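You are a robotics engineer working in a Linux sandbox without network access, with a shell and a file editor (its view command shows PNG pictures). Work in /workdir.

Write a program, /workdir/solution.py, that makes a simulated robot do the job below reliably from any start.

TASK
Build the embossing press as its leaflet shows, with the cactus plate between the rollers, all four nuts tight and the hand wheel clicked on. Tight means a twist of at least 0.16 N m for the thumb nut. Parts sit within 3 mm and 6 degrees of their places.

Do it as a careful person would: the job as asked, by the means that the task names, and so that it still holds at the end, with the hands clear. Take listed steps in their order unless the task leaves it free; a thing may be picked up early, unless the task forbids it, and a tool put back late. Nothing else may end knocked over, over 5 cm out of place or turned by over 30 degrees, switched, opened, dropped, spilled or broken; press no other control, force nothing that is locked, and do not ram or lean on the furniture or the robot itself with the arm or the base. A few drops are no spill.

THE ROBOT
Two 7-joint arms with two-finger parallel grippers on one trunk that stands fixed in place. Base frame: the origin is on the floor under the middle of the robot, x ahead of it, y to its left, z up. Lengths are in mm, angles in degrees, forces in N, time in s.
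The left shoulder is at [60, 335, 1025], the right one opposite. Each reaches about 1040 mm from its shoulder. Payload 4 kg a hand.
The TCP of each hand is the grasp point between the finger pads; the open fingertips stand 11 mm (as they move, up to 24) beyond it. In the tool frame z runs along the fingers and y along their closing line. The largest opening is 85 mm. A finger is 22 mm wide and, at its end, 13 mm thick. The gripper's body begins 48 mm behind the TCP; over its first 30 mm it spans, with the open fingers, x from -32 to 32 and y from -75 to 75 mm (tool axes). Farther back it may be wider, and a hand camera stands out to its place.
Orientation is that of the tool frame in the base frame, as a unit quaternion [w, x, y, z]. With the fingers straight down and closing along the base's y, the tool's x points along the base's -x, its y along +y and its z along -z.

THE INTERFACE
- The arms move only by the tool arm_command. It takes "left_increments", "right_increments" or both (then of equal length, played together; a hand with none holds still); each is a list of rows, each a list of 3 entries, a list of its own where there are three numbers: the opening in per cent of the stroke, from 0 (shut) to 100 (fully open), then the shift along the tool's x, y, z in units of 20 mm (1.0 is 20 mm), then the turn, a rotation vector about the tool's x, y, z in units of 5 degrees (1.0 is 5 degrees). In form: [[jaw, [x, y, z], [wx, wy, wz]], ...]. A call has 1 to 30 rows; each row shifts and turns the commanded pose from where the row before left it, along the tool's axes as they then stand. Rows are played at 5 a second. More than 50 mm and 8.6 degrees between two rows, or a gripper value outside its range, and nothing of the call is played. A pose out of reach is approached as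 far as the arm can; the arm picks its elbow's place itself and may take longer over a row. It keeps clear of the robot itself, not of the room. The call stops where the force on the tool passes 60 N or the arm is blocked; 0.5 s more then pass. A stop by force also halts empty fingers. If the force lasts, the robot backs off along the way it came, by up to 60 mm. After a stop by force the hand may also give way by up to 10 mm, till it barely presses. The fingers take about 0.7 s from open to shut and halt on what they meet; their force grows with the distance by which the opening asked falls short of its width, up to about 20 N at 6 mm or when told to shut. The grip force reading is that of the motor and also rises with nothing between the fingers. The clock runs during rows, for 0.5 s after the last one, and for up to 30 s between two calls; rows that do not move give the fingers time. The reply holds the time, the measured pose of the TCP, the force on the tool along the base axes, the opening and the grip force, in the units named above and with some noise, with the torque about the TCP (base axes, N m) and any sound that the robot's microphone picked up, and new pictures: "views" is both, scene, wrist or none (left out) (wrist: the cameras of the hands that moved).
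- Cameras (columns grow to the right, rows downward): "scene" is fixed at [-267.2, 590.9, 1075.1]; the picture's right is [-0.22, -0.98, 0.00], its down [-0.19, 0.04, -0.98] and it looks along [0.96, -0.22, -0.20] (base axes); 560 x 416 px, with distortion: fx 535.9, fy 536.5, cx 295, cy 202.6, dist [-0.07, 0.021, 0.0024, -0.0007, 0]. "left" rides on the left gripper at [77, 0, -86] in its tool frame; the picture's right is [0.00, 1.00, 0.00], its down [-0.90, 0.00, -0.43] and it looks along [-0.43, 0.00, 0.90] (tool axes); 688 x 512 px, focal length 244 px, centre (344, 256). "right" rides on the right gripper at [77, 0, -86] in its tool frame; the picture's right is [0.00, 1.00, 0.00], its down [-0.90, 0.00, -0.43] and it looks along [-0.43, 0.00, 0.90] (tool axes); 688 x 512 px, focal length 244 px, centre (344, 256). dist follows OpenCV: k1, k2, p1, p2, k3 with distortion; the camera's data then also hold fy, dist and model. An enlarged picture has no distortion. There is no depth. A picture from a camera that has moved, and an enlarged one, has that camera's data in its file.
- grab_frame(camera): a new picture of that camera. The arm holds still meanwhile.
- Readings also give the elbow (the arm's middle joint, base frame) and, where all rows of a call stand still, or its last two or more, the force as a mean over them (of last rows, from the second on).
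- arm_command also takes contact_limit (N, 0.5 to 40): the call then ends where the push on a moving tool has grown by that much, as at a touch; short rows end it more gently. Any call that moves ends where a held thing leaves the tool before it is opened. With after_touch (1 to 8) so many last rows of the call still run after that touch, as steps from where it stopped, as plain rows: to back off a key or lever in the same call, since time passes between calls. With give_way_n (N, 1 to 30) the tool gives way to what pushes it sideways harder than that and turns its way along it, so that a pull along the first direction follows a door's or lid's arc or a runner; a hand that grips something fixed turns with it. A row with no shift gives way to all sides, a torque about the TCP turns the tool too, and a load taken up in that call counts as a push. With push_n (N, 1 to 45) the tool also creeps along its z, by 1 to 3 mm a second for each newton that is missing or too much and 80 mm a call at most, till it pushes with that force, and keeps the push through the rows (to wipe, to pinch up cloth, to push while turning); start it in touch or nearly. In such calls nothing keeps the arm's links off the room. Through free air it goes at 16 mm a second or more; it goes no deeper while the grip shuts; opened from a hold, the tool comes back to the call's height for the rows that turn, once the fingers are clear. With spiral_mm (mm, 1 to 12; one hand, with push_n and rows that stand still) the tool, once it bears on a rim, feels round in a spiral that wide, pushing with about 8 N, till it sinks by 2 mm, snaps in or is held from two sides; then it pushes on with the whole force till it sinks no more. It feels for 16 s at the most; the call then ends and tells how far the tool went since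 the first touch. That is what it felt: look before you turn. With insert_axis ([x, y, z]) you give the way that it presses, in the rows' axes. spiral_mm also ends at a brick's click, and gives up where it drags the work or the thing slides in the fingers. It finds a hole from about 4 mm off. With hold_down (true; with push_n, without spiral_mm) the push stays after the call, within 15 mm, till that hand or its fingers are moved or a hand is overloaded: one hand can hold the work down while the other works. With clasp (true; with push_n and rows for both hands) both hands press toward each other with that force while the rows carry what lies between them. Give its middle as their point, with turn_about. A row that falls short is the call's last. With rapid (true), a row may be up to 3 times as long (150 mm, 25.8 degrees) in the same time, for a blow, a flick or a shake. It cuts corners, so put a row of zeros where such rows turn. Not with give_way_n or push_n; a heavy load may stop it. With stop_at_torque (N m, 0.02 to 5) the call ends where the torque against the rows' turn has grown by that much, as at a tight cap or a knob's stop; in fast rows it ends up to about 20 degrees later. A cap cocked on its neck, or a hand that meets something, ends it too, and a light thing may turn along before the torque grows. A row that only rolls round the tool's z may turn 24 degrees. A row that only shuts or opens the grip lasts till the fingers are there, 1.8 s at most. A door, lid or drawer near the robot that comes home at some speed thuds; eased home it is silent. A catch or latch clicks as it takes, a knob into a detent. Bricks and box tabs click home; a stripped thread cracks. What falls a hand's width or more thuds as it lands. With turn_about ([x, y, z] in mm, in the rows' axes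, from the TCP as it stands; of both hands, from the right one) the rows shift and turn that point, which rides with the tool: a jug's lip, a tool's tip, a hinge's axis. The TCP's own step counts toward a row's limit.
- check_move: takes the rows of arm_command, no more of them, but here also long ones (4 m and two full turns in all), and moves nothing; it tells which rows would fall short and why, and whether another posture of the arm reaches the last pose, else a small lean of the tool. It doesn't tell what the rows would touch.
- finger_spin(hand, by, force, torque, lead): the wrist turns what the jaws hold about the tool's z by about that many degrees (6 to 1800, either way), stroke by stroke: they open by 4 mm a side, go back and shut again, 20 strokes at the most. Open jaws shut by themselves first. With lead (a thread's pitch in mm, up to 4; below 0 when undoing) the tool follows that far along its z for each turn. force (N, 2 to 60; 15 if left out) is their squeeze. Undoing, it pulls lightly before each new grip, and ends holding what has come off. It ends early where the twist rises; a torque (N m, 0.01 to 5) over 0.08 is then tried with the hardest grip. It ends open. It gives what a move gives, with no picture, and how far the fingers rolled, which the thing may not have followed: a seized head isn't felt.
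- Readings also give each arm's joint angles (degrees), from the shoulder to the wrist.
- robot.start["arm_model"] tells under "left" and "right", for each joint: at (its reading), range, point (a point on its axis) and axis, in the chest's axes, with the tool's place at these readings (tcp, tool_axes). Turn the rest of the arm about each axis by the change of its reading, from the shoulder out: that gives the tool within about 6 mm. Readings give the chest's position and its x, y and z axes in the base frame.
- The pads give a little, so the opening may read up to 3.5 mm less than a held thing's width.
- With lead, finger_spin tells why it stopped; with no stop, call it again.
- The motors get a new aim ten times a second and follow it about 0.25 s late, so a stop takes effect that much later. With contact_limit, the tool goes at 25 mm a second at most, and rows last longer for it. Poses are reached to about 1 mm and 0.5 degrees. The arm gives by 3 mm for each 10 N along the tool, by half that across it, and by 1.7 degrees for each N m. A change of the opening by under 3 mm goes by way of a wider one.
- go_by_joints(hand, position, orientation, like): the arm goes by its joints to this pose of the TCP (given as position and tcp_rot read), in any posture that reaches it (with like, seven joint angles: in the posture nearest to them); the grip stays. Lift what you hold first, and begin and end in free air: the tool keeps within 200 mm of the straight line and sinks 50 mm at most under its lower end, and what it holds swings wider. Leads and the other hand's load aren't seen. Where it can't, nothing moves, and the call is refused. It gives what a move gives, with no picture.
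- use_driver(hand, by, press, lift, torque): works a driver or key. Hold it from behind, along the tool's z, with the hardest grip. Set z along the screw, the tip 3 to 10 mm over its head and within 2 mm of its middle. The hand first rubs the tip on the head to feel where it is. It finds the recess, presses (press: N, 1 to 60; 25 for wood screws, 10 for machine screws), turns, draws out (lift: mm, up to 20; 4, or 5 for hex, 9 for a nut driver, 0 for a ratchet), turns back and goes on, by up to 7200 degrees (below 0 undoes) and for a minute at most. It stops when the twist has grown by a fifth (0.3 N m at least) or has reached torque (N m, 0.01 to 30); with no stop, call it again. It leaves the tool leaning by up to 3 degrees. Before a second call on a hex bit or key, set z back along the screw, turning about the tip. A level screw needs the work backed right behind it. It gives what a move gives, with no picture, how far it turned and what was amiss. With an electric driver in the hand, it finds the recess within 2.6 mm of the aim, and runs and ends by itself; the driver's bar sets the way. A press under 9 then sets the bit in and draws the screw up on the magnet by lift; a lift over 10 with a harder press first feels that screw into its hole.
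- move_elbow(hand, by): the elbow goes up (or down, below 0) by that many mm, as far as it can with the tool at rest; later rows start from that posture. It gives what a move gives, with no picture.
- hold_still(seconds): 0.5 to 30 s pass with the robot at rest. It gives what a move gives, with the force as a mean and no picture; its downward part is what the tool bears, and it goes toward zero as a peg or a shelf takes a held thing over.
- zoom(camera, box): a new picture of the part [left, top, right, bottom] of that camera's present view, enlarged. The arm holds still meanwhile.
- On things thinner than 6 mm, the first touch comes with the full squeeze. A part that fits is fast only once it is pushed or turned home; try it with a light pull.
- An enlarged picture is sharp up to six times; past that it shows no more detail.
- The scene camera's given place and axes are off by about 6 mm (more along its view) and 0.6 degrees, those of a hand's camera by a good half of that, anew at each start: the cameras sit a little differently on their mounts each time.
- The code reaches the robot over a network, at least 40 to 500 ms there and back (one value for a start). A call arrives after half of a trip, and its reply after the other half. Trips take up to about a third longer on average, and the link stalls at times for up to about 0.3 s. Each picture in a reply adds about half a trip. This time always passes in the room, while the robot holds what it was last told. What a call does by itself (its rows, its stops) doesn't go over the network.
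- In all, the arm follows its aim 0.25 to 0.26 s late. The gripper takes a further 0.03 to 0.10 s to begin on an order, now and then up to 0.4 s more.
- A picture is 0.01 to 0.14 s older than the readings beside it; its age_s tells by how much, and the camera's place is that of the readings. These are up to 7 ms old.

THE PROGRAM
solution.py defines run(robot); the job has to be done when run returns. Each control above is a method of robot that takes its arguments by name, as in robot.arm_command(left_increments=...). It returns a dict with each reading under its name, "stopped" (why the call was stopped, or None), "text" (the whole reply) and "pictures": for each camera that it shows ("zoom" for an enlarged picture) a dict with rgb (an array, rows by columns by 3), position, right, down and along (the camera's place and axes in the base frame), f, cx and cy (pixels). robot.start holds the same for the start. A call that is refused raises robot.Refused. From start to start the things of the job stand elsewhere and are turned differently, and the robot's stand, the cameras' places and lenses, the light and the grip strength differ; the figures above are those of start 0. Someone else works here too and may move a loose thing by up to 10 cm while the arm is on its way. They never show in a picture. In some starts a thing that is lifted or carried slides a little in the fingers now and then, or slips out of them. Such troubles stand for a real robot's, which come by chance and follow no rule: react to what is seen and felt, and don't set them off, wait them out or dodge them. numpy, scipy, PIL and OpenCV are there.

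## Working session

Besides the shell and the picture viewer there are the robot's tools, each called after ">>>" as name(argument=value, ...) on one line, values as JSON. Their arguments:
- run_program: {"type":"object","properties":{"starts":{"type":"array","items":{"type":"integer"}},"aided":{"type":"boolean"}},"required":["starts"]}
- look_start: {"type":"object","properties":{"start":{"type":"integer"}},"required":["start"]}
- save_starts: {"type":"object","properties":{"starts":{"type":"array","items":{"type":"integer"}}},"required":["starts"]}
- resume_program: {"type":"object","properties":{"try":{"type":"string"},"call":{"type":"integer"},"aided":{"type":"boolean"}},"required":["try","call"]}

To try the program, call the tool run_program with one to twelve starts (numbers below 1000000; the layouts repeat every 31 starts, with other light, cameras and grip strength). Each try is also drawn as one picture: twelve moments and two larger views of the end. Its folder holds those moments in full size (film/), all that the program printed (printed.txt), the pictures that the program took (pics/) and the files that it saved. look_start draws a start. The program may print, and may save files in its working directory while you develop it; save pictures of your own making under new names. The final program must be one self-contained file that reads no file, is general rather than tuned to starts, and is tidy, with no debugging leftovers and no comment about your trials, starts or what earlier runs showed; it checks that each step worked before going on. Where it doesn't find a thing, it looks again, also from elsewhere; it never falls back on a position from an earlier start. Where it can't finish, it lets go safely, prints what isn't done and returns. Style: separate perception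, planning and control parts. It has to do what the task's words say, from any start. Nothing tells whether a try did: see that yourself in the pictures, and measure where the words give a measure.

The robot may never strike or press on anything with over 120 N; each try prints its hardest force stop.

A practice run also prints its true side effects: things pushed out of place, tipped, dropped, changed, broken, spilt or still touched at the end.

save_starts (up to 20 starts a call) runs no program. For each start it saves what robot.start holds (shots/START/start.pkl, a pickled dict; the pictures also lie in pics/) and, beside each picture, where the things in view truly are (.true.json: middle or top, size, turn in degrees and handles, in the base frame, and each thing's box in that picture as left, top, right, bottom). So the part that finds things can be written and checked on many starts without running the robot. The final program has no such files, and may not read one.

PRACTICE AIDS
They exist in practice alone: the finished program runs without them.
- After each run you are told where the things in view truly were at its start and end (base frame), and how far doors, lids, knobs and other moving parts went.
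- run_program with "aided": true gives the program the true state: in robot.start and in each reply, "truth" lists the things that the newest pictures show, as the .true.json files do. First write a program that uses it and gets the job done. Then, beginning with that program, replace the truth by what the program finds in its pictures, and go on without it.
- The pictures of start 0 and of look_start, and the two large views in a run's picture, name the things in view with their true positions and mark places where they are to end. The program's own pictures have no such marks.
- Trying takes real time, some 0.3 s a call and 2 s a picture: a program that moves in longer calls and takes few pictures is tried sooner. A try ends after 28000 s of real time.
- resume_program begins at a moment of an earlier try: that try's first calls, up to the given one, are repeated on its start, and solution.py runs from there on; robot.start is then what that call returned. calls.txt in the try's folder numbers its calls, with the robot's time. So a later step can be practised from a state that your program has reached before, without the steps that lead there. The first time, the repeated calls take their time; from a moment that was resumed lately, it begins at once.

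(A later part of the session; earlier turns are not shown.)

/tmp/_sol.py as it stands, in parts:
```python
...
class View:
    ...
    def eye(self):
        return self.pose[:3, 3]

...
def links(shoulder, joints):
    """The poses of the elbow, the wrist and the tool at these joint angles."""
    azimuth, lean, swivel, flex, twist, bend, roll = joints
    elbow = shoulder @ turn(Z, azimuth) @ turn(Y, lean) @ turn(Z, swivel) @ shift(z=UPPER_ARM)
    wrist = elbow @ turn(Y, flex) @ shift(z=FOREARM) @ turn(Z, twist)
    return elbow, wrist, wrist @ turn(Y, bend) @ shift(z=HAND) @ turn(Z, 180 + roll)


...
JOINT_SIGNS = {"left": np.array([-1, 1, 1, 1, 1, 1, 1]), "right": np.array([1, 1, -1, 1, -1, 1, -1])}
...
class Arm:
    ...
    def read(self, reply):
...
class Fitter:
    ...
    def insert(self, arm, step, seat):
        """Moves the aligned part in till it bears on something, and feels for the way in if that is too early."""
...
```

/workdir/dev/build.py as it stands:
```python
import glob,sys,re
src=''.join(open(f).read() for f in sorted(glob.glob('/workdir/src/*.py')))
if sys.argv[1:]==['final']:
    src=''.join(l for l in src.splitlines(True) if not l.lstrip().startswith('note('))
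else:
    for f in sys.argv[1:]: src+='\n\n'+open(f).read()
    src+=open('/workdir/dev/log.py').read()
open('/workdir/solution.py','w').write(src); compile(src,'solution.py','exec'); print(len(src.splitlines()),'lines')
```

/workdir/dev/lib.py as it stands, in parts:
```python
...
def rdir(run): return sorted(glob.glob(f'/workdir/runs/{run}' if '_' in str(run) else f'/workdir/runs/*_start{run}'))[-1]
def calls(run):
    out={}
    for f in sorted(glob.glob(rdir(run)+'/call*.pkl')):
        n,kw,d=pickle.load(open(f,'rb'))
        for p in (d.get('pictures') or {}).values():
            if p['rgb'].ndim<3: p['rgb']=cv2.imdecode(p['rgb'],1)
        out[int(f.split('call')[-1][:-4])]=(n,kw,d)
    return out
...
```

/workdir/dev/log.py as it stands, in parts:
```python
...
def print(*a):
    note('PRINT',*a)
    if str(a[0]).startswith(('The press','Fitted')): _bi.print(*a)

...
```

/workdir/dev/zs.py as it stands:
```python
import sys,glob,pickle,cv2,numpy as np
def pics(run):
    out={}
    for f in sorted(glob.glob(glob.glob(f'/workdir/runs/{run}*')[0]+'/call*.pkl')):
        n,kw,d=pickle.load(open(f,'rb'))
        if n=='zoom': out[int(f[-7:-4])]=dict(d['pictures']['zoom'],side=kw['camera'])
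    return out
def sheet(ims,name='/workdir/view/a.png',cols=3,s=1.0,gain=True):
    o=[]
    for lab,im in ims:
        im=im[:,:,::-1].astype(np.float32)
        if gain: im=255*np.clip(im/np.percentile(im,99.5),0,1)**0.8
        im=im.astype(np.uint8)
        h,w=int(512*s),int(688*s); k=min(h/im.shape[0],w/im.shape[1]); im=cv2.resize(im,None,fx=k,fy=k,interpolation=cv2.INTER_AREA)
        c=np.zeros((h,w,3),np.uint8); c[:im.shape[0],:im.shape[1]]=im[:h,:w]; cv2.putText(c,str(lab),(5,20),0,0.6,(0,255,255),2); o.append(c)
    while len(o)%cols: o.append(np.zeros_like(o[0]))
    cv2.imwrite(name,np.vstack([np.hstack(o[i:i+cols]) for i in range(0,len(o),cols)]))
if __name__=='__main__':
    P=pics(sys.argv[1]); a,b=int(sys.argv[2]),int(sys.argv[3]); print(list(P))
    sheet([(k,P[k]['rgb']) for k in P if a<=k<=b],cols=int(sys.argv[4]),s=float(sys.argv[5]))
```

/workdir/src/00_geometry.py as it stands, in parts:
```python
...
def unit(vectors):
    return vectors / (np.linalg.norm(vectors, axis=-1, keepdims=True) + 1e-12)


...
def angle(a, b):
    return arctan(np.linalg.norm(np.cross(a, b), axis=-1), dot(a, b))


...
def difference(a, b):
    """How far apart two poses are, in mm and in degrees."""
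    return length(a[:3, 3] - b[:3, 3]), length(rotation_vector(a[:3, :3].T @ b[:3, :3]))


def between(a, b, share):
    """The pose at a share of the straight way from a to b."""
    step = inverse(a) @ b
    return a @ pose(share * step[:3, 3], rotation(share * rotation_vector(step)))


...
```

```bash
cd /workdir; tail -25 runs/022_start104/log.txt | cut -c1-260; cat dev/plan.py dev/refused.py dev/ed.py dev/log.py
```

```text
  bearing block [37.3 -76.1 16.0 -40.3 0.1 -0.0] 0.83 
  bearing block [253.8 -16.1 16.0 -106.6 0.1 -0.0] 0.77 
  thumb nut [-350.1 124.1 7.0 179.8 -0.1 0.0] 0.74 
  thumb nut [-258.6 91.8 7.0 -179.0 0.0 0.0] 0.77 
  thumb nut [-351.6 191.1 7.0 179.6 -0.1 -0.1] 0.69 
  thumb nut [-296.5 147.5 7.0 -180.0 0.0 0.1] 0.74 
  steel roller [-185.7 -28.3 21.0 -10.7 -15.0 -0.1] 0.76
STEP survey 21
route [109.7 -35.2 250.1 -163.0 37.6 179.2]
#22 go_by_joints {'hand': 'left'} t=79.0 r34.8 c34 [643.5, 275.7, 988.7] F[-0.5, 0.1, 0.1] T[0.01, -0.01, 0.01] gap 85.4 j7 -113.2 j6 29.1 
#23 go_by_joints {'hand': 'left'} t=87.9 r13.0 c34 [633.7, 217.9, 838.8] F[0.4, 0.4, 0.2] T[-0.03, -0.01, 0.01] gap 85.4 j7 47.3 j6 96.1 
PROBE ok same [632. 217. 839.] [-26.  68.   0.  41.  28.  97.  47.] [-26.  67.   0.  42.  28.  96.  47.]
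#24 go_by_joints {'hand': 'left'} t=96.8 r11.6 c34 [643.1, 276.6, 990.6] F[-0.2, 0.2, -0.3] T[0.01, 0.04, 0.01] gap 85.4 j7 -113.6 j6 28.6 
PROBE ok back [643. 275. 990.] [   3.   22.    0.  103.  -42.   28. -116.] [   3.   22.    2.  103.  -44.   29. -114.]
#25 go_by_joints {'hand': 'left'} t=105.5 r13.7 c34 [592.1, 256.7, 839.6] F[0.4, -0.1, -0.3] T[-0.01, -0.01, -0.03] gap 85.4 j7 43.0 j6 86.2 
PROBE ok off wall [592. 257. 839.] [-24.  59.   0.  61.  29.  86.  43.] [-23.  59.  -1.  61.  29.  86.  43.]
#26 go_by_joints {'hand': 'left'} t=114.1 r12.2 c34 [643.8, 276.3, 991.2] F[0.4, 0.3, 0.2] T[0.02, -0.01, -0.01] gap 85.4 j7 -114.2 j6 28.6 
PROBE ok back [643. 275. 990.] [   3.   22.    0.  103.  -42.   28. -116.] [   2.   22.    3.  103.  -43.   29. -114.]
#27 go_by_joints {'hand': 'right'} t=116.6 r4.1 c34 [368.5, -322.1, 1083.7] F[-11.2, 28.9, -11.2] T[-3.95, -0.85, 1.74] gap 85.0 j7 -4.6 j6 79.2 
PROBE ok right away [ 371. -335. 1087.] [ 0.  0.  0. 99.  0. 81. -0.] [ 26.  -2. -18. 102.  -7.  79.   5.]
#28 go_by_joints {'hand': 'left'} t=126.2 r13.0 c34 [633.2, 217.9, 838.9] F[-0.3, -1.5, 0.4] T[0.0, -0.01, -0.04] gap 85.4 j7 47.6 j6 96.2 
PROBE ok right away [632. 217. 839.] [-26.  68.   0.  41.  28.  97.  47.] [-26.  67.   0.  42.  28.  96.  48.]
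#29 go_by_joints {'hand': 'left'} t=135.1 r15.4 c34 [643.3, 276.4, 990.5] F[-0.3, 0.0, -0.4] T[0.03, 0.0, -0.01] gap 85.4 j7 -113.9 j6 28.5 
PROBE ok back [643. 275. 990.] [   3.   22.    0.  103.  -42.   28. -116.] [   2.   22.    3.  103.  -44.   28. -114.]
real 269.0444326400757 cpu 34.022348854
import sys; sys.path.insert(0,'/workdir/dev')
from lib import *
def desc(tr): return tr and f'{tr.arm.side} w{tr.width} grip {inverse(tr.hold)[:3,3].round(1)} tilt {angle(tr.take.tool[:3,2],-Z):.0f} {angle(tr.leave.tool[:3,2],-Z):.0f} open {tr.take.opening-tr.width:.0f} {tr.leave.opening-tr.width:.0f} cost {tr.cost:.0f} firm {tr.firm} to {show(tr.place).round()}'
def plan_all(b,verbose=True):
    sc,pl=b.scene,b.planner
    for step in b.open_steps():
        for k in range(3):
            if not sc.all(step.kind): print(step.name,'none'); break
            t=time.time(); th=pl.choose(step.kind); h=pl.hindrance(th)
            tr,fin=(pl.aside(h,th),False) if h else pl.toward_seat(step,th)
            if verbose or not fin or tr.cost>60: print(step.name,show(th.place)[:2].round(),'aside '+h.kind.name if h else 'seat' if fin else 'STAGE',desc(tr),f'{time.time()-t:.1f}s',flush=True)
            m=h or th; sc.things.remove(m)
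            if fin or not tr: break
            sc.things.append(Thing(m.kind,moved(tr.place,-m.kind.lowest(tr.place)*Z)))
        sc.seated[step]=Thing(step.kind,step.seat)
if __name__=='__main__':
    for a in sys.argv[1:]:
        r,*n=a.split(','); print('==',a); plan_all(state(r,*map(int,n)),False)
import sys; sys.path.insert(0,'/workdir/dev')
from lib import *
import re
def P(s):
    v=list(map(float,s.split())); return pose(v[:3],Rotation.from_euler('ZYX',v[3:],degrees=True).as_matrix())
for r in sys.argv[1:]:
    b=state(r); A={a.side:a for a in b.arms}; C=calls(r); seen=set(); last=None; route=[]
    for l in open(rdir(r)+'/log.txt'):
        if l.startswith('route'): route=[P(s) for s in re.findall(r'\[(.*?)\]',l)]
        m=re.match(r'#(\d+) (\w+)',l)
        if m:
            d=C[int(m[1])][2]
            if 'left_position' in d: last=d
            if m[2]=='go_by_joints' and route: route.pop(0)
        if l.startswith('refused'):
            key=str(route[0][:3,3].round(-1))+str(np.round(last['left_position'],-1))+str(np.round(last['right_position'],-1))
            if key in seen: continue
            seen.add(key); print(r,l.strip(),show(route[0]).round())
            for s,a in A.items():
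                p=Posture(a.shoulder,route[0]); print('   ',s,'now',np.round(JOINT_SIGNS[s]*last[s+'_joint angles']),np.round(last[s+'_position']),'to',p.joints.round(),round(float(p.spare)),(inverse(a.base)@route[0])[:3,3].round())
def sub(f,a,b,n=1):
    f='/workdir/src/'+f if '/' not in f else f
    s=open(f).read(); assert a in s,(f,a); open(f,'w').write(s.replace(a,b) if n==0 else s.replace(a,b,n))
def span(f,a,b,new):
    f='/workdir/src/'+f
    s=open(f).read(); i=s.index(a); j=len(s) if b is None else s.index(b,i); open(f,'w').write(s[:i]+new+s[j:])
G,M,V,S,P,R,A,L,J='00_geometry.py 10_models.py 20_view.py 30_scene.py 40_planning.py 50_grips.py 60_arm.py 65_lookout.py 70_job.py'.split()


import pickle as _pk, time as _tm, traceback as _tb, builtins as _bi, sys as _sys
class _Log:
    def __init__(s,robot):
        s._r=robot; s.start=robot.start; s.Refused=robot.Refused; s._n=0
        _pk.dump(('start',{},robot.start),open('call000.pkl','wb'))
    def __getattr__(s,name):
        def f(**kw):
            if _tm.process_time()>900: raise TimeoutError('dev cpu limit')
            t=_tm.time(); d=getattr(s._r,name)(**kw); s._n+=1
            k={a:(b if 'increments' not in a else len(b)) for a,b in kw.items()}
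            side=kw.get('hand') or next((a.split('_')[0] for a in kw if 'increments' in a),None)
            extra=[l for l in d['text'].split('\n') if not l.startswith(('left_','right_','t:','chest','joints allow')) and 'joints allow' not in l]
            rd=f"{d[side+'_position']} F{d[side+'_force']} T{d[side+'_torque']} gap {d[side+'_finger_gap']} j7 {d[side+'_joint angles'][6]} j6 {d[side+'_joint angles'][5]}" if side and side+'_position' in d else ''
            if name=='zoom': extra=[]; k={}
            if name=='go_by_joints': k={'hand':side}
            note(f'#{s._n} {name} {k} t={d.get("t")} r{_tm.time()-t:.1f} c{_tm.process_time():.0f} {rd} {" | ".join(extra)}')
            q=dict(d)
            if name=='zoom': q['pictures']={}
            if q.get('pictures'): q['pictures']={c:dict(p,rgb=cv2.imencode('.jpg',p['rgb'],[1,98,cv2.IMWRITE_JPEG_SAMPLING_FACTOR,0x111111])[1]) for c,p in q['pictures'].items()}
            _pk.dump((name,kw,q),open(f'call{s._n:03d}.pkl','wb'))
            return d
        return f
_f=None
def note(*a):
    global _f
    if _f is None: _f=open('log.txt','w')
    with np.printoptions(precision=2,suppress=True,linewidth=200): _bi.print(*a,file=_f,flush=True)
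def show(T): return "["+" ".join(f"{x:.1f}" for x in np.r_[T[:3,3],Rotation.from_matrix(T[:3,:3]).as_euler('ZYX',degrees=True)])+"]"
_zoom=Arm.zoom; _scenes=[]; _init=Scene.__init__
def _i(s): _init(s); _scenes.append(s)
Scene.__init__=_i
_vi=View.__init__
def _v(s,picture,*a): _vi(s,picture,*a); s._p=picture
View.__init__=_v
def _z(s,points):
    v=_zoom(s,points); p=dict(v._p,rgb=cv2.imencode('.jpg',v._p['rgb'],[1,98,cv2.IMWRITE_JPEG_SAMPLING_FACTOR,0x111111])[1])
    _pk.dump((p,v.pose,v.mount,v.gap,[(t.kind.name,t.place) for t in _scenes[-1].everything()]),open(f'view{s.robot._n:03d}.pkl','wb')); return v
Arm.zoom=_z
_run=run
def run(robot):
    t=_tm.time()
    import signal
    def _late(*a): raise TimeoutError('dev limit')
    try: signal.signal(signal.SIGALRM,_late); signal.alarm(4300)
    except Exception as e: note('no alarm',e)
    try: _run(_Log(robot))
    except Exception:
        note(_tb.format_exc()); _bi.print(_tb.format_exc()[-150:])
    note('real',_tm.time()-t,'cpu',_tm.process_time())
def print(*a):
    note('PRINT',*a)
    if str(a[0]).startswith(('The press','Fitted')): _bi.print(*a)

def _state(b):
    sc=b.scene; T=lambda ts:[(t.kind.name,t.place,t.score,t.pixel,t.failures) for t in ts]
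    return dict(things=T(sc.things),seated=[s.name for s in sc.seated],bare=sc.bare,wood=sc.wood,start=b.lookout.robot.start,
        arms=[{k:v for k,v in vars(a).items() if k not in('robot','load')} for a in b.arms],loads=[a.load and (a.load.kind.name,a.load.hold,a.load.width,a.load.opening) for a in b.arms])
def dump(b):
    n=b.lookout.robot._n; st=_state(b); st['start']={k:v for k,v in st['start'].items() if k!='truth'}
    st['start']['pictures']={c:dict(p,rgb=np.zeros(p['rgb'].shape[:2]+(0,),np.uint8)) for c,p in st['start']['pictures'].items()}
    _pk.dump(st,open(f'state{n:03d}.pkl','wb')); return n
def restore(robot,st):
    robot.start=st['start']; b=Builder(robot); K={k.name:k for k in PARTS+[LEAFLET,BOARD]}
    b.arms.sort(key=lambda a:a.side!=st['arms'][0]['side'])
    for a,d in zip(b.arms,st['arms']): vars(a).update(d)
    sc=b.scene; sc.things=[Thing(K[n],*x) for n,*x in st['things']]; sc.bare,sc.wood=st['bare'],st['wood']
    sc.seated={s:Thing(s.kind,s.seat) for k,s in enumerate(STEPS) if s.name in st['seated'] or k<len(st['seated']) and not isinstance(st['seated'][0],str)} if 'loads' in st else {s:Thing(s.kind,s.seat) for s in STEPS[:len(st['seated'])]}
    for a,l in zip(b.arms,st.get('loads',())): a.load=l and Load(K[l[0]],*l[1:])
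    return b
```

```bash
cd /workdir; export OMP_NUM_THREADS=1 OPENBLAS_NUM_THREADS=1; python3 dev/build.py; python3 dev/refused.py 021_start100 021_start104 021_start94 021_start98 2>&1 | cut -c1-220 | head -70; grep -c go_by_joints runs/021_start*/log.txt; grep -c refused runs/021_start*/log.txt
```

```text
2506 lines
021_start100 refused it found no way there; nothing moved [ -11.   40.  160.  180.   23. -180.]
    right now [ 6. 36. -1. 89. 28. 50. 94.] [ 595. -169.  900.] to [ 27.  64.   0.  31. -20.  96. -63.] 6 [ 675. -139.  900.]
    left now [31.  0. 10. 99.  0. 81.  1.] [ 298.  534. 1086.] to [ -30.   70.    0.   16.  -20.   82. -119.] -3 [ 675. -139.  900.]
021_start100 refused it found no way there; nothing moved [-124. -106.   57.   59.  -60. -180.]
    right now [ 46.  58.   1.  66. -30.  72. -51.] [544. -25. 799.] to [ 62.  60.   0.  94. -74.  64. 151.] 12 [528. -26. 797.]
    left now [31.  0. 10. 99.  0. 81.  1.] [ 298.  534. 1086.] to [-44.  55.   0. 128. 166.  63. 179.] -41 [528. -26. 797.]
021_start100 refused it found no way there; nothing moved [-124. -106.   57.   59.  -60. -180.]
    right now [ 46.  57.   1.  65. -29.  74. -53.] [543. -26. 822.] to [ 62.  60.   0.  94. -74.  64. 151.] 12 [528. -26. 797.]
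    left now [31.  0. 10. 99.  0. 81.  1.] [ 298.  534. 1086.] to [-44.  55.   0. 128. 166.  63. 179.] -41 [528. -26. 797.]
021_start100 refused it found no way there; nothing moved [-124. -106.   82.   59.  -60. -180.]
    right now [ 46.  57.   1.  65. -29.  74. -53.] [543. -26. 822.] to [ 62.  57.   0.  95. -73.  65. 149.] 14 [528. -26. 822.]
    left now [31.  0. 10. 99.  0. 81.  1.] [ 298.  534. 1086.] to [ -44.   51.    0.  129.  166.   60. -180.] -41 [528. -26. 822.]
021_start104 refused it found no way there; nothing moved [143. -87.  57. -31.  37. 180.]
    left now [   2.   22.    2.  103.  -43.   28. -115.] [647. 264. 988.] to [-26.  71.   0.  42.  28.  93.  45.] 18 [630. 215. 797.]
    right now [ 43.  -1.  -4. 100.  -0.  80.  -1.] [ 298. -136. 1086.] to [31. 78.  0. 25. 38. 70. 95.] 2 [630. 215. 797.]
021_start104 refused it found no way there; nothing moved [143. -87.  82. -31.  37. 180.]
    left now [   2.   22.    2.  103.  -43.   28. -115.] [647. 264. 988.] to [-26.  69.   0.  42.  28.  95.  46.] 16 [630. 215. 822.]
    right now [ 43.  -1.  -4. 100.  -0.  80.  -1.] [ 298. -136. 1086.] to [31. 76.  0. 25. 38. 71. 97.] 1 [630. 215. 822.]
021_start94 refused it found no way there; nothing moved [221. -80. 132.  60. -23. 180.]
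    right now [ 6.  0.  3. 99. -0. 81. -1.] [ 366. -281. 1085.] to [ 11.  28.   0. 112. -36.  27.  72.] 7 [ 555. -320.  873.]
    left now [-12.  53.  -1.  60.   3.  44.  -5.] [788. 176. 872.] to [-57.  69.   0.  24.  10.  66. -28.] 1 [ 554. -320.  873.]
021_start94 refused it found no way there; nothing moved [221. -80. 132.  60. -23. 180.]
    right now [ 6.  0.  3. 99. -0. 81. -1.] [ 366. -281. 1085.] to [ 11.  28.   0. 112. -36.  27.  72.] 7 [ 555. -320.  873.]
    left now [-20.  32.   1. 103.   8.  23. -18.] [595. 161. 872.] to [-57.  69.   0.  24.  10.  66. -28.] 1 [ 554. -320.  873.]
021_start98 refused it found no way there; nothing moved [ 292. -108.   50.   62.  -52.  180.]
    right now [-43.   0.   2.  99.  -0.  81.  -1.] [ 297. -534. 1086.] to [-15. 142.   0. 180. -94. 137. -51.] -115 [ 166. -580.  790.]
    left now [29.  0. 11. 99.  0. 81.  1.] [ 298.  535. 1085.] to [-87.  75.   0.  44.  51.  14. -59.] -6 [ 167. -581.  790.]
021_start98 refused it found no way there; nothing moved [ 292. -107.   50.   62.  -53. -180.]
    right now [-44.   1.   3.  99.  -0.  81.  -1.] [ 297. -535. 1086.] to [-16. 143.   0. 180. -92. 138. -49.] -115 [ 167. -580.  790.]
    left now [29.  0. 11. 99.  0. 81.  1.] [ 298.  535. 1085.] to [-87.  75.   0.  44.  52.  15. -60.] -5 [ 168. -581.  790.]
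021_start98 refused it found no way there; nothing moved [ 292. -108.   51.   62.  -52.  180.]
    right now [-37.   0.  -4.  99.  -0.  81.  -1.] [ 298. -534. 1085.] to [-15. 141.   0. 180. -95. 137. -52.] -116 [ 166. -580.  791.]
    left now [29.  0. 12. 99.  0. 81.  1.] [ 298.  535. 1085.] to [-87.  75.   0.  44.  51.  14. -59.] -6 [ 167. -581.  791.]
021_start98 refused it found no way there; nothing moved [ 293. -108.   50.   62.  -52.  180.]
    right now [-44.   0.   3.  99.  -0.  80.  -1.] [ 297. -534. 1084.] to [-16. 142.   0. 180. -93. 138. -51.] -115 [ 166. -580.  790.]
    left now [29.  0. 12. 99.  0. 81.  1.] [ 298.  535. 1085.] to [-87.  75.   0.  43.  50.  15. -58.] -5 [ 167. -581.  790.]
021_start98 refused it found no way there; nothing moved [ 292. -108.   51.   62.  -52.  180.]
    right now [-34.   0.  -7.  99.   0.  81.  -1.] [ 298. -536. 1084.] to [-14. 141.   0. 180. -96. 137. -53.] -115 [ 167. -580.  791.]
    left now [29.  0. 12. 99.  0. 81.  1.] [ 298.  535. 1085.] to [-87.  75.   0.  44.  51.  14. -58.] -6 [ 168. -581.  791.]
021_start98 refused it found no way there; nothing moved [ 293. -107.   50.   62.  -52.  180.]
    right now [-42.   0.   2.  99.  -0.  80.  -1.] [ 297. -534. 1086.] to [-17. 142.   0. 180. -92. 139. -51.] -116 [ 166. -581.  790.]
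    left now [29.  0. 12. 99.  0. 81.  1.] [ 298.  535. 1085.] to [-87.  76.   0.  43.  50.  15. -58.] -5 [ 167. -582.  790.]
runs/021_start100/log.txt:53
runs/021_start101/log.txt:126
runs/021_start102/log.txt:120
runs/021_start103/log.txt:144
runs/021_start104/log.txt:82
runs/021_start93/log.txt:140
runs/021_start94/log.txt:60
runs/021_start95/log.txt:245
runs/021_start96/log.txt:154
runs/021_start97/log.txt:251
runs/021_start98/log.txt:126
runs/021_start99/log.txt:164
runs/021_start100/log.txt:42
runs/021_start101/log.txt:0
runs/021_start102/log.txt:0
runs/021_start103/log.txt:0
runs/021_start104/log.txt:40
runs/021_start93/log.txt:0
runs/021_start94/log.txt:37
runs/021_start95/log.txt:0
runs/021_start96/log.txt:0
runs/021_start97/log.txt:0
runs/021_start98/log.txt:39
runs/021_start99/log.txt:0
```

```bash
cd /workdir; for r in 100 104; do n=$(grep -n -m1 '^refused' runs/021_start$r/log.txt | cut -d: -f1); sed -n "$((n-12)),$((n+14))p" runs/021_start$r/log.txt | grep -v '^   ' | cut -c1-230; echo ....; done
```

```text
#26 go_by_joints {'hand': 'right'} t=96.3 r2.5 c45 [535.4, -186.7, 823.8] F[-0.7, 0.4, 0.1] T[0.0, -0.02, 0.03] gap 85.1 j7 -78.2 j6 35.4 
#27 zoom {} t=None r1.3 c45  
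hover [7.6 -92.3 16.0 -16.9 -0.1 0.0] 0.9469496470516946 106 (1.285992907828779, 0.09276770698817088)
#28 arm_command {'right_increments': 3} t=97.8 r0.9 c45 [535.6, -180.8, 815.7] F[-1.3, 0.8, -0.3] T[0.01, 0.01, 0.01] gap 27.5 j7 -78.2 j6 33.8 
#29 arm_command {'right_increments': 9, 'contact_limit': 6} t=100.3 r1.5 c45 [540.4, -167.5, 784.5] F[-0.3, 1.1, -0.3] T[-0.01, -0.01, -0.01] gap 27.5 j7 -76.3 j6 29.5 
#30 arm_command {'right_increments': 2} t=101.6 r1.3 c45 [539.7, -169.7, 785.0] F[0.1, 1.1, 0.4] T[0.04, 0.0, 0.01] gap 18.7 j7 -76.1 j6 29.6 
#31 arm_command {'right_increments': 5} t=103.2 r3.3 c45 [539.6, -170.3, 815.6] F[0.6, -0.2, -1.5] T[0.01, 0.02, 0.0] gap 18.7 j7 -79.6 j6 33.6 
#32 zoom {} t=None r1.3 c45  
in hand [-1.0 0.1 -0.0 0.1 0.1 0.1] 0.9127298434489001 74
route [18.9 -95.8 159.6 -16.9 22.4 -180.0] [18.9 -40.0 159.6 -16.9 22.4 -180.0] [-10.9 39.9 159.6 179.9 22.6 -179.9] [-10.9 39.9 128.6 179.9 22.6 -179.9]
#33 go_by_joints {'hand': 'right'} t=105.5 r3.3 c46 [539.5, -169.2, 900.7] F[-1.0, 0.0, 0.0] T[-0.03, 0.01, 0.01] gap 18.7 j7 -91.1 j6 45.0 
#34 go_by_joints {'hand': 'right'} t=106.9 r1.9 c46 [595.4, -169.2, 899.6] F[-0.4, 0.5, -1.4] T[-0.03, 0.0, -0.03] gap 18.7 j7 -94.2 j6 49.9 
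refused it found no way there; nothing moved
PRINT lower back block: the right arm can't go on
STEP lower back block 34
route [-119.5 -82.2 159.6 119.9 22.6 -179.9] [-120.5 -80.6 74.6 119.9 22.6 -179.9]
#35 go_by_joints {'hand': 'right'} t=112.1 r7.2 c46 [566.4, -44.4, 894.3] F[-0.4, 1.8, 0.7] T[-0.14, -0.08, 0.04] gap 0.1 j7 -16.8 j6 107.6 heard: thud | stopped (right hand): the held thing left the tool; the commanded pose is no
PRINT lower back block: the right arm was stopped on its way
STEP lower back block 35
#36 arm_command {'right_increments': 2} t=113.8 r1.5 c46 [567.5, -45.1, 895.5] F[1.2, -0.3, -0.4] T[0.01, -0.01, -0.02] gap 85.4 j7 -16.9 j6 107.7 
route [-109.9 -83.6 255.7 86.9 6.4 179.4]
#37 go_by_joints {'hand': 'right'} t=115.7 r1.8 c47 [550.8, -40.5, 996.4] F[-0.3, -0.4, -0.5] T[0.0, -0.01, 0.0] gap 85.4 j7 -31.7 j6 90.7 
#38 zoom {} t=None r1.3 c47  
....
#252 go_by_joints {'hand': 'left'} t=443.3 r5.1 c94 [811.6, 231.4, 822.4] F[-0.2, -0.7, 0.6] T[0.01, 0.02, -0.01] gap 85.1 j7 27.8 j6 51.6 
#253 go_by_joints {'hand': 'left'} t=451.8 r7.9 c94 [897.3, 292.5, 799.8] F[-0.9, -0.5, -0.2] T[-0.02, 0.02, 0.0] gap 85.1 j7 -124.6 j6 35.8 
#254 zoom {} t=None r1.6 c94  
hover [307.9 166.6 5.3 -177.7 0.4 -0.4] 0.9517730729425105 123 (1.083485051168134, 0.624731065680245)
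#255 arm_command {'left_increments': 3} t=453.8 r1.8 c94 [900.0, 291.3, 794.9] F[0.7, -0.9, 1.2] T[-0.03, 0.03, -0.06] gap 31.6 j7 -123.5 j6 34.6 
#256 arm_command {'left_increments': 9, 'contact_limit': 6} t=456.2 r3.1 c94 [919.2, 282.3, 766.6] F[0.1, 0.4, -0.3] T[0.0, 0.03, -0.02] gap 31.6 j7 -126.2 j6 36.5 
#257 arm_command {'left_increments': 2} t=457.6 r1.5 c94 [919.1, 282.1, 766.6] F[0.0, 0.8, 0.9] T[-0.01, 0.02, 0.01] gap 16.0 j7 -126.3 j6 36.6 
#258 arm_command {'left_increments': 6} t=459.3 r5.0 c94 [919.4, 282.2, 795.9] F[0.2, 0.1, -1.3] T[0.02, -0.01, -0.01] gap 16.0 j7 -127.8 j6 38.7 
#259 zoom {} t=None r2.9 c94  
in hand [-0.1 -0.4 0.3 -1.1 0.1 0.0] 0.9232529952108525 53
route [120.0 -40.0 247.1 -162.9 38.0 179.7] [143.1 -87.2 57.1 -31.0 37.4 -180.0]
#260 go_by_joints {'hand': 'left'} t=463.7 r6.6 c95 [647.3, 263.8, 987.6] F[0.4, -0.7, -0.3] T[-0.03, 0.02, 0.02] gap 16.0 j7 -115.3 j6 27.7 
refused it found no way there; nothing moved
PRINT front cap bar: the left arm can't go on
STEP front cap bar 260
route [143.1 -87.2 57.1 -31.0 37.4 -180.0]
refused it found no way there; nothing moved
route [143.1 -87.2 57.1 -31.0 37.4 -180.0]
refused it found no way there; nothing moved
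route [143.1 -87.2 82.1 -31.0 37.4 -180.0] [143.1 -87.2 57.1 -31.0 37.4 -180.0]
refused it found no way there; nothing moved
PRINT front cap bar: the left arm finds no clear way
STEP front cap bar 260
route [143.1 -87.2 57.1 -31.0 37.4 -180.0]
refused it found no way there; nothing moved
route [143.1 -87.2 57.1 -31.0 37.4 -180.0]
refused it found no way there; nothing moved
....
```

```bash
cd /workdir; export OMP_NUM_THREADS=1 OPENBLAS_NUM_THREADS=1; cat dev/lib.py | head -60; cat > /tmp/tilt.py <<'E'
import sys,glob; sys.path.insert(0,'/workdir/dev')
from lib import *
def metrics(a,b):
    Ts=[links(np.eye(4),a+s*(b-a))[2] for s in np.linspace(0,1,41)]
    ups=np.array([T[2,:3] for T in Ts]); 
    tilt=angle(ups,ups[0]); tiltb=angle(ups,ups[-1])
    p=np.array([T[:3,3] for T in Ts]); d=p[-1]-p[0]
    t=np.clip((p-p[0])@d/(d@d+1e-9),0,1); off=np.linalg.norm(p-p[0]-t[:,None]*d,axis=1).max()
    return round(tilt.max()),round(tilt[-1]),round(np.minimum(tilt,tiltb).max()),round(off),round(min(p[0,2],p[-1,2])-p[:,2].min()),round(abs(b-a).max())
rows=[]
for r in sorted(glob.glob('/workdir/runs/021_start*')):
    r=r.split('/')[-1]; C=calls(r); last=None
    for n in sorted(C) if isinstance(C,dict) else range(len(C)):
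        name,kw,d=C[n]
        if name=='go_by_joints':
            s=kw['hand']
            if 5<last[s+'_finger_gap']<84:
                a,b=(JOINT_SIGNS[s]*np.array(x[s+'_joint angles']) for x in (last,d))
                rows.append((metrics(a,b),r,n,round(d['t']-last['t'],1),d['stopped']))
        if 'left_position' in d: last=d
rows.sort(key=lambda x:-x[0][0])
print(len(rows))
for x in rows[:25]: print(x)
print('refused')
for a,b in (([6,36,-1,89,28,50,94],[27,64,0,31,-20,96,-63]),([46,58,1,66,-30,72,-51],[62,60,0,94,-74,64,151]),([2,22,2,103,-43,28,-115],[-26,71,0,42,28,93,45])):
    print(metrics(np.array(a,float),np.array(b,float)))
E
python3 /tmp/tilt.py
```

```text
import glob,sys,pickle,json,os,time
_src=''.join(open(f).read() for f in sorted(glob.glob('/workdir/src/*.py')))
open('/tmp/_sol.py','w').write(_src)
exec(compile(_src,'/tmp/_sol.py','exec'))
sys.path.insert(0,'/workdir/dev')
from zs import sheet
np.set_printoptions(precision=2,suppress=True,linewidth=170)
def qpose(d,s):
    q=d[s+'_tcp_rot']; return pose(d[s+'_position'],Rotation.from_quat([*q[1:],q[0]]).as_matrix())
def given(p): return pose(p['position'],Rotation.from_matrix(np.array([p[k] for k in ('right','down','along')]).T).as_matrix())
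def bright(rgb):
    im=rgb.astype(np.float32); return np.ascontiguousarray((255*np.clip(im/np.percentile(im,99.5),0,1)**.8).astype(np.uint8))
def draw(view,items,im=None,hand=False,col=(255,0,255),r=12):
    im=bright(view.rgb) if im is None else im
    for shape,place in items:
        P,_=shape.edges(apply(inverse(place),view.eye))
        for u in view.project(apply(place,P)):
            if abs(u).max()<3000: cv2.circle(im,tuple(np.round(u*16).astype(int).tolist()),r,col,-1,cv2.LINE_AA,4)
    if hand:
        c,_=cv2.findContours((view.clear<.5).astype(np.uint8),cv2.RETR_LIST,cv2.CHAIN_APPROX_NONE); cv2.drawContours(im,c,-1,(0,255,0),1)
    return im
def show(T): return np.r_[T[:3,3],Rotation.from_matrix(T[:3,:3]).as_euler('ZYX',degrees=True)].round(2)
def truth(s):
    th={}
    for c in ['scene','left','right']:
        for t in json.load(open(f'/workdir/shots/{s%31}/pics/000_{c}.true.json'))['things']:
            th[(t['name'],tuple(t.get('centre',t.get('top',[]))))]=t
    return th
def note(*a): pass
def rdir(run): return sorted(glob.glob(f'/workdir/runs/{run}' if '_' in str(run) else f'/workdir/runs/*_start{run}'))[-1]
def calls(run):
    out={}
    for f in sorted(glob.glob(rdir(run)+'/call*.pkl')):
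        n,kw,d=pickle.load(open(f,'rb'))
        for p in (d.get('pictures') or {}).values():
            if p['rgb'].ndim<3: p['rgb']=cv2.imdecode(p['rgb'],1)
        out[int(f.split('call')[-1][:-4])]=(n,kw,d)
    return out
def old_views(run,F,mounts={}):
    out={}
    for i,(n,kw,d) in calls(run).items():
        if 'left_position' in d: last=d
        if n in('zoom','grab_frame') and kw['camera']!='scene':
            s=kw['camera']; p=list(d['pictures'].values())[0]; m=mounts.get(s,np.eye(4)); out[i]=View(p,inverse(F)@given(p)@m,CAMERA@m,last[s+'_finger_gap'])
    return out
def views(run):
    out={}
    for f in sorted(glob.glob(rdir(run)+'/view*.pkl')):
        p,cam,mount,gap,items=pickle.load(open(f,'rb')); p['rgb']=cv2.imdecode(p['rgb'],1); v=View(p,cam,mount,gap)
        K={k.name:k for k in PARTS+[LEAFLET,BOARD]}; v.items=[(K[n],P) for n,P in items]; out[int(f.split('view')[-1][:-4])]=v
    return out
exec('def _state('+open('/workdir/dev/log.py').read().split('def _state(')[1])
class Dummy: _n=0
def state(run,n=None):
    fs=sorted(glob.glob(rdir(run)+'/state*.pkl'),key=lambda f:int(f.split('state')[-1][:-4])); f=fs[-1] if n is None else [f for f in fs if int(f.split('state')[-1][:-4])<=n][-1]
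    return restore(Dummy(),pickle.load(open(f,'rb')))
def crop(v,p,r,n=360,items=(),gam=.6):
    p=np.array(p,float); c=v.project(p[None])[0]; s=n/2/(r/v.pixel_size(p))
    M=np.array([[s,0,n/2-s*c[0]],[0,s,n/2-s*c[1]]]); im=(255*np.clip(v.rgb/np.percentile(v.rgb,92),0,1)**gam).astype(np.uint8)
    im=cv2.warpAffine(im,M,(n,n),flags=cv2.INTER_CUBIC)
441
((90, 90, 49, 78, 0, 87), '021_start96', 394, 5.8, None)
((90, 90, 48, 49, 6, 81), '021_start99', 156, 6.5, None)
((90, 90, 49, 105, 0, 97), '021_start99', 174, 8.0, None)
((47, 46, 23, 59, 13, 102), '021_start97', 558, 6.3, None)
((40, 38, 27, 39, 0, 116), '021_start104', 261, 16.6, None)
((30, 0, 30, 52, 0, 169), '021_start93', 129, 10.3, None)
((29, 0, 29, 41, 40, 205), '021_start99', 309, 12.7, None)
((26, 0, 26, 40, 39, 163), '021_start96', 128, 9.0, None)
((24, 24, 12, 10, 2, 42), '021_start95', 594, 8.5, 'stopped (right hand): the held thing left the tool; the commanded pose is now the measured one')
((23, 23, 12, 100, 0, 58), '021_start94', 177, 24.4, None)
((20, 16, 12, 18, 1, 208), '021_start101', 185, 11.3, None)
((19, 19, 9, 7, 0, 28), '021_start96', 442, 2.2, None)
((19, 19, 9, 2, 0, 37), '021_start99', 36, 2.9, None)
((18, 18, 9, 25, 0, 32), '021_start100', 144, 15.9, 'stopped (right hand): the held thing left the tool; the commanded pose is now the measured one')
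((18, 18, 9, 47, 1, 56), '021_start102', 191, 3.4, None)
((18, 18, 12, 26, 1, 117), '021_start103', 148, 7.4, None)
((18, 12, 18, 53, 35, 94), '021_start99', 35, 6.1, None)
((18, 18, 10, 13, 0, 48), '021_start99', 529, 9.0, None)
((17, 17, 9, 21, 0, 66), '021_start96', 485, 11.4, None)
((15, 0, 15, 19, 17, 139), '021_start103', 122, 7.9, None)
((14, 14, 7, 27, 2, 40), '021_start93', 169, 2.8, None)
((14, 14, 8, 3, 1, 54), '021_start94', 149, 4.7, None)
((14, 14, 7, 31, 0, 72), '021_start96', 441, 4.4, None)
((14, 14, 7, 25, 0, 59), '021_start97', 239, 4.1, None)
((12, 12, 6, 2, 0, 16), '021_start93', 461, 1.7, None)
refused
(18, 1, 18, 21, 18, 157)
(90, 90, 61, 22, 0, 202)
(35, 1, 35, 51, 0, 160)
```

```bash
cd /workdir; export OMP_NUM_THREADS=1 OPENBLAS_NUM_THREADS=1; python3 - <<'E'
import re
s=open('/tmp/tilt.py').read()
s=s.replace("    return round(tilt.max()),","    sl=[between(Ts[0],Ts[-1],x) for x in np.linspace(0,1,11)]; dev=max(min(difference(T,S)[1] for S in sl) for T in Ts[::4]); tot=sum(difference(a_,b_)[1] for a_,b_ in zip(Ts,Ts[1:]))\n    return round(dev),round(tot),round(difference(Ts[0],Ts[-1])[1]),round(tilt.max()),")
open('/tmp/tilt.py','w').write(s)
E
python3 /tmp/tilt.py
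```

```text
441
((106, 212, 148, 0, 0, 0, 36, 0, 179), '021_start104', 149, 9.8, None)
((91, 183, 177, 1, 1, 1, 7, 0, 163), '021_start103', 209, 9.2, None)
((91, 183, 177, 1, 1, 1, 6, 0, 176), '021_start97', 294, 9.9, None)
((36, 123, 90, 90, 90, 49, 105, 0, 97), '021_start99', 174, 8.0, None)
((34, 130, 105, 90, 90, 49, 78, 0, 87), '021_start96', 394, 5.8, None)
((30, 128, 108, 30, 0, 30, 52, 0, 169), '021_start93', 129, 10.3, None)
((29, 98, 67, 29, 0, 29, 41, 40, 205), '021_start99', 309, 12.7, None)
((26, 165, 156, 26, 0, 26, 40, 39, 163), '021_start96', 128, 9.0, None)
((24, 118, 104, 47, 46, 23, 59, 13, 102), '021_start97', 558, 6.3, None)
((21, 103, 91, 90, 90, 48, 49, 6, 81), '021_start99', 156, 6.5, None)
((18, 183, 180, 18, 12, 18, 53, 35, 94), '021_start99', 35, 6.1, None)
((16, 152, 149, 15, 0, 15, 19, 17, 139), '021_start103', 122, 7.9, None)
((13, 120, 117, 40, 38, 27, 39, 0, 116), '021_start104', 261, 16.6, None)
((9, 174, 173, 20, 16, 12, 18, 1, 208), '021_start101', 185, 11.3, None)
((9, 87, 84, 8, 0, 8, 77, 0, 146), '021_start101', 278, 8.4, None)
((9, 89, 87, 8, 0, 8, 39, 0, 139), '021_start99', 380, 8.1, None)
((7, 55, 53, 23, 23, 12, 100, 0, 58), '021_start94', 177, 24.4, None)
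((6, 117, 117, 5, 0, 5, 17, 2, 77), '021_start100', 35, 5.2, 'stopped (right hand): the held thing left the tool; the commanded pose is now the measured one')
((6, 150, 150, 6, 0, 6, 6, 0, 135), '021_start101', 158, 8.6, None)
((6, 150, 149, 4, 0, 4, 64, 0, 93), '021_start93', 416, 5.5, None)
((6, 150, 150, 6, 0, 6, 7, 0, 131), '021_start98', 171, 8.2, None)
((5, 148, 147, 6, 0, 5, 4, 2, 144), '021_start102', 147, 8.4, None)
((4, 116, 116, 3, 1, 3, 19, 0, 119), '021_start101', 122, 6.9, None)
((4, 28, 26, 18, 18, 9, 47, 1, 56), '021_start102', 191, 3.4, None)
((4, 100, 99, 4, 0, 4, 6, 4, 85), '021_start95', 100, 5.7, None)
refused
(92, 199, 164, 18, 1, 18, 21, 18, 157)
(22, 159, 153, 90, 90, 61, 22, 0, 202)
(109, 237, 131, 35, 1, 35, 51, 0, 160)
```

```bash
cd /workdir; export OMP_NUM_THREADS=1 OPENBLAS_NUM_THREADS=1; cat > /tmp/tilt.py <<'E'
import sys,glob; sys.path.insert(0,'/workdir/dev')
from lib import *
def metrics(a,b):
    S=np.linspace(0,1,21)
    Ls=[links(np.eye(4),a+s*(b-a)) for s in S]; Ts=[l[2] for l in Ls]
    sl=[between(Ts[0],Ts[-1],x) for x in S]
    z=np.array([T[:3,2] for T in Ts]); zs=np.array([T[:3,2] for T in sl]); up=np.array([T[2,:3] for T in Ts]); ups=np.array([T[2,:3] for T in sl])
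    tilt=angle(z,-Z); gz=unit(z[0]+S[:,None]*(z[-1]-z[0])); gu=unit(up[0]+S[:,None]*(up[-1]-up[0]))
    return dict(tiltover=tilt.max()-max(tilt[0],tilt[-1]),tilt=tilt.max(),zends=np.minimum(angle(z,z[0]),angle(z,z[-1])).max(),zsl=angle(z,zs).max(),zg=angle(z,gz).max(),upsl=angle(up,ups).max(),upg=angle(up,gu).max(),
      upover=angle(up,up[0]).max()-angle(up[-1],up[0]),zover=angle(z,z[0]).max()-angle(z[-1],z[0]),roll=abs(b-a)[6],twist=abs(b-a)[4],bend=abs(b-a)[5],flex=abs(b-a)[3],sumj=abs(b-a).sum())
rows=[]
for r in sorted(glob.glob('/workdir/runs/02[01]_start*')+glob.glob('/workdir/runs/01[5-9]_start*')):
    r=r.split('/')[-1]; last=None
    for f in sorted(glob.glob(rdir(r)+'/call*.pkl')):
        name,kw,d=pickle.load(open(f,'rb'))
        if name=='go_by_joints':
            s=kw['hand']
            if 5<last[s+'_finger_gap']<84:
                a,b=(JOINT_SIGNS[s]*np.array(x[s+'_joint angles']) for x in (last,d))
                if abs(a-b).max()>40: rows.append((metrics(a,b),r,f[-7:-4]))
        if 'left_position' in d: last=d
print(len(rows))
ref=[metrics(np.array(a,float),np.array(b,float)) for a,b in (([6,36,-1,89,28,50,94],[27,64,0,31,-20,96,-63]),([46,58,1,66,-30,72,-51],[62,60,0,94,-74,64,151]),([2,22,2,103,-43,28,-115],[-26,71,0,42,28,93,45]))]
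for k in ref[0]: print(k,np.sort([r[0][k] for r in rows])[::-1][:8].round(),'refused',[round(r[k]) for r in ref])
E
python3 /tmp/tilt.py
```

```text
Traceback (most recent call last):
  File "/tmp/tilt.py", line 18, in <module>
    if 5<last[s+'_finger_gap']<84:
         ~~~~^^^^^^^^^^^^^^^^^
TypeError: 'NoneType' object is not subscriptable
```

```bash
cd /workdir; export OMP_NUM_THREADS=1 OPENBLAS_NUM_THREADS=1; sed -i "s/if name=='go_by_joints':/if name=='go_by_joints' and last:/" /tmp/tilt.py; python3 /tmp/tilt.py
```

```text
163
tiltover [1. 1. 1. 0. 0. 0. 0. 0.] refused [0, 0, 0]
tilt [60. 60. 60. 53. 47. 46. 38. 38.] refused [23, 60, 38]
zends [58. 51. 47. 39. 33. 32. 29. 29.] refused [23, 20, 39]
zsl [34. 32. 30. 29. 26. 25. 24. 21.] refused [27, 22, 42]
zg [48. 34. 32. 25. 18. 17. 15. 10.] refused [8, 7, 22]
upsl [34. 30. 29. 27. 26. 25. 21. 20.] refused [19, 18, 35]
upg [30. 29. 28. 26. 25. 22. 22. 21.] refused [19, 49, 35]
upover [30. 29. 25. 24. 15. 11. 10.  8.] refused [18, 0, 34]
zover [1. 1. 1. 1. 1. 0. 0. 0.] refused [0, 0, 0]
roll [208. 205. 179. 176. 176. 172. 169. 163.] refused [157, 202, 160]
twist [102.  97.  87.  81.  81.  79.  65.  55.] refused [48, 44, 71]
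bend [63. 58. 58. 53. 50. 49. 49. 47.] refused [46, 8, 65]
flex [98. 93. 88. 74. 73. 69. 66. 66.] refused [58, 28, 61]
sumj [415. 405. 391. 375. 361. 359. 353. 352.] refused [359, 301, 436]
```

```bash
cd /workdir; for r in 93 96 99; do n=$(grep -n '^TRANSFER' runs/021_start$r/log.txt | tail -1 | cut -d: -f1); echo == $r; tail -n +$n runs/021_start$r/log.txt | grep -v '^   ' | grep -v zoom | grep -B2 -A12 -m1 '^inserted' | cut -c1-250 | sed 's/_increments//; s/j7.*j6 [0-9.]*//'; done; grep -n "JUST_TAKEN\|CARRIED\|_SLACK\|^LEVEL\|^FREE\|^ON_BENCH" src/20_view.py
```

```text
== 93
#463 arm_command {'left': 1, 'contact_limit': 6} t=1581.6 r1.3 c151 [486.5, 274.5, 792.0] F[0.1, -0.3, -0.8] T[0.0, -0.04, 0.02] gap 53.6  
#464 arm_command {'left': 12, 'contact_limit': 6} t=1585.0 r9.8 c151 [502.3, 292.7, 793.2] F[1.1, -1.0, 1.0] T[-0.03, 0.02, -0.02] gap 53.6  heard: snap | stopped in row 12 (left hand): the force on the tool changed by as m
inserted -0.2725453375413167 [0.6 -2.1 -1.8 0.3 -0.2 -0.1] [1.48 0.07 1.  ]
#465 arm_command {'left': 14, 'push_n': 25, 'insert_axis': [0.9910568090698277, -0.0027356496931870756, 0.13341258342857612]} t=1588.4 r11.0 c151 [505.1, 292.1, 792.9] F[-17.6, -16.5, 7.4] T[-0.25, 0.31, -0.02] gap 53.6  
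pushed -1.4930889103101066 
#466 arm_command {'left': 10, 'contact_limit': 3} t=1589.5 r3.9 c151 [504.9, 292.1, 793.0] F[-0.2, 0.1, 1.0] T[-0.01, 0.01, -0.01] gap 53.6  stopped in row 2 (left hand): the force on the tool changed by as much as was aske
pulled -1.3234850777989777 True
#467 arm_command {'left': 6, 'push_n': 8, 'insert_axis': [0.993813744152188, -0.018143394411786473, 0.10956760092941424]} t=1591.3 r4.6 c151 [505.2, 292.2, 793.0] F[-5.9, -5.5, 2.6] T[-0.03, 0.03, 0.08] gap 53.6  
in hand [0.0 -0.7 -0.7 -0.1 0.0 -0.0] 0.8090218700148007 20
to go -0.840819541257332
#469 arm_command {'left': 2} t=1593.2 r2.7 c151 [505.2, 292.2, 793.0] F[-0.1, -0.2, -1.0] T[0.01, 0.0, 0.02] gap 70.2  
#470 arm_command {'left': 6} t=1595.1 r1.4 c151 [505.5, 290.9, 835.2] F[-0.7, 0.5, 0.6] T[0.03, -0.02, -0.02] gap 70.2  
#471 arm_command {'left': 2} t=1596.3 r0.9 c151 [506.0, 290.5, 835.4] F[-0.1, 0.7, 0.1] T[0.0, -0.04, -0.03] gap 85.3  
press [0.5 -3.1 0.5 0.1 -0.0 -0.1] 0.7140429987464897 64
SEAT hand wheel [-0.8 1.3 1.4 -0.3 0.0 1.3] 0.8169365289194072 45
== 96
#489 arm_command {'left': 1, 'contact_limit': 6} t=1886.7 r1.4 c150 [521.1, 237.4, 789.1] F[-0.4, -0.5, -0.5] T[0.03, 0.01, 0.02] gap 53.6  
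#490 arm_command {'left': 12, 'contact_limit': 6} t=1889.2 r5.4 c150 [535.4, 252.4, 790.4] F[-0.3, 2.1, 2.6] T[0.06, -0.01, 0.0] gap 53.6  stopped in row 10 (left hand): the force on the tool changed by as much as was asked
inserted 3.0005877612782115 [-2.7 -0.0 -1.6 -0.2 0.2 -0.0] [-1.7   1.27  2.6 ]
#491 arm_command {'left': 14, 'push_n': 25, 'insert_axis': [0.9635162300946882, -0.0006362815057476969, 0.26764915372547887]} t=1892.6 r10.6 c150 [548.3, 263.6, 789.1] F[-20.3, -15.0, 5.1] T[-0.14, 0.24, 0.28] gap 53.3  hea
pushed -13.738957685905063 snap
#492 arm_command {'left': 10, 'contact_limit': 3} t=1893.6 r3.9 c150 [548.1, 263.6, 789.1] F[-0.2, 1.0, 1.1] T[-0.08, 0.08, 0.03] gap 53.3  stopped in row 2 (left hand): the force on the tool changed by as much as was asked
pulled -13.66073840091645 True
#493 arm_command {'left': 6, 'push_n': 8, 'insert_axis': [0.968235985422835, -0.005408299304208596, 0.2499796528338008]} t=1895.3 r4.7 c150 [548.1, 263.5, 789.0] F[-8.0, -3.7, 3.5] T[-0.1, 0.16, 0.03] gap 53.3  
in hand [-0.0 0.1 0.1 0.0 -0.0 0.0] 0.6863907518249819 7
to go -13.70690945429368
#495 arm_command {'left': 2} t=1897.3 r3.6 c151 [548.3, 263.6, 789.1] F[0.3, 0.0, 0.2] T[-0.01, 0.01, 0.01] gap 71.3  
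#496 arm_command {'left': 6} t=1899.1 r1.6 c151 [544.4, 259.6, 827.4] F[0.6, -0.4, 0.0] T[0.01, 0.04, 0.0] gap 71.3  
#497 arm_command {'left': 2} t=1900.3 r1.0 c151 [544.5, 259.7, 827.3] F[-0.8, -0.1, -0.4] T[-0.01, 0.0, 0.01] gap 85.2  
press [0.2 -4.1 -0.9 0.2 0.1 0.2] 0.7599737518891605 50
SEAT hand wheel [0.5 1.3 2.3 0.2 0.0 -0.5] 0.7288470126748107 59
== 99
#535 arm_command {'left': 1, 'contact_limit': 6} t=1929.4 r2.6 c315 [486.5, 344.2, 793.8] F[0.2, 0.1, -0.3] T[0.0, 0.01, -0.01] gap 53.6  
#536 arm_command {'left': 12, 'contact_limit': 6} t=1931.9 r6.8 c315 [493.6, 351.7, 794.1] F[-0.9, -0.4, -1.2] T[-0.01, -0.01, 0.0] gap 53.6  stopped in row 8 (left hand): the force on the tool changed by as much as was ask
inserted 13.751212662854527 [-13.7 -0.0 -1.7 0.1 0.0 -0.0] [-0.35 -0.92 -1.2 ]
#537 arm_command {'left': 3, 'push_n': 10, 'insert_axis': [0.990711674429648, 0.0009987458063990468, 0.13597566199734645], 'spiral_mm': 4} t=1938.2 r27.1 c315 [506.2, 362.5, 798.7] F[-0.7, 0.6, -0.9] T[0.02, 0.0, -0.03] gap 53.6 j7 -54.1 j
spiralled -2.24857352584786 [3.4 1.2 -4.0 -0.1 -1.7 1.7] [-0.92 -0.08 -0.9 ]
#538 arm_command {'left': 14, 'push_n': 25, 'insert_axis': [0.9944322378756582, 0.008113180097269199, 0.1050652206123376]} t=1941.8 r15.7 c315 [506.7, 363.0, 798.6] F[-18.2, -16.8, 7.0] T[-0.27, 0.32, 0.12] gap 53.6  
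pushed -2.434538103010752 
#539 arm_command {'left': 10, 'contact_limit': 3} t=1944.7 r12.0 c315 [506.6, 363.0, 798.6] F[-11.4, -9.3, 3.7] T[-0.24, 0.35, 0.0] gap 53.6  
pulled -2.4746744677501056 False
#540 arm_command {'left': 6, 'push_n': 8, 'insert_axis': [0.9971027100018136, 0.00351450326096445, 0.0759857484918568]} t=1946.7 r7.6 c315 [506.5, 362.9, 798.6] F[-6.0, -5.0, 2.5] T[-0.21, 0.24, 0.01] gap 53.6  
#541 arm_command {'left': 4} t=1948.4 r6.1 c315 [490.8, 348.2, 794.2] F[1.1, -0.7, -0.6] T[0.02, -0.04, 0.04] gap 53.6  heard: pop
in hand [-0.2 -0.9 1.3 -0.0 0.0 -0.0] 0.7167136306315858 91
press [0.0 0.0 0.0 0.0 0.0 0.0] 0.0 2
#543 arm_command {'left': 1, 'contact_limit': 6} t=1950.4 r2.7 c316 [490.8, 348.4, 795.5] F[0.2, 0.7, -1.6] T[0.03, 0.01, 0.0] gap 53.6  
#544 arm_command {'left': 12, 'contact_limit': 6} t=1952.1 r4.6 c316 [495.8, 352.1, 797.0] F[-1.4, -0.6, 0.6] T[0.03, 0.0, 0.0] gap 53.6  stopped in row 4 (left hand): the force on the tool changed by as much as was asked; 
133:READING_SLACK = np.array([0.6, 0.6, 0.6, 0.08, 0.08, 0.08])
134:MOUNT_SLACK = np.array([3.0, 3.0, 4.0, 0.7, 0.7, 0.7])
135:FREE = (30, 30, 30, 30, 30, 30)
136:LEVEL = (30, 30, 0.2, 0.2, 0.2, 30)
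137:ON_BENCH = (30, 30, 0.001, 0.001, 0.001, 30)
172:    slacks = np.array([slack, MOUNT_SLACK if calibrate else [1e-3] * 6]
173:                      + [READING_SLACK if len(views) > 1 else [1e-3] * 6] * len(views), float)
239:PRESS_SLACK = (2.5, 2.5, 0.6, 0.1, 0.1, 0.4)
240:SEAT_SLACK = (2, 2, 1, 2, 2, 2)
241:JUST_TAKEN = (2.5, 0.6, 0.7, 0.7, 0.5, 0.7)
242:CARRIED = (0.5, 0.3, 0.5, 0.3, 0.3, 0.3)
```

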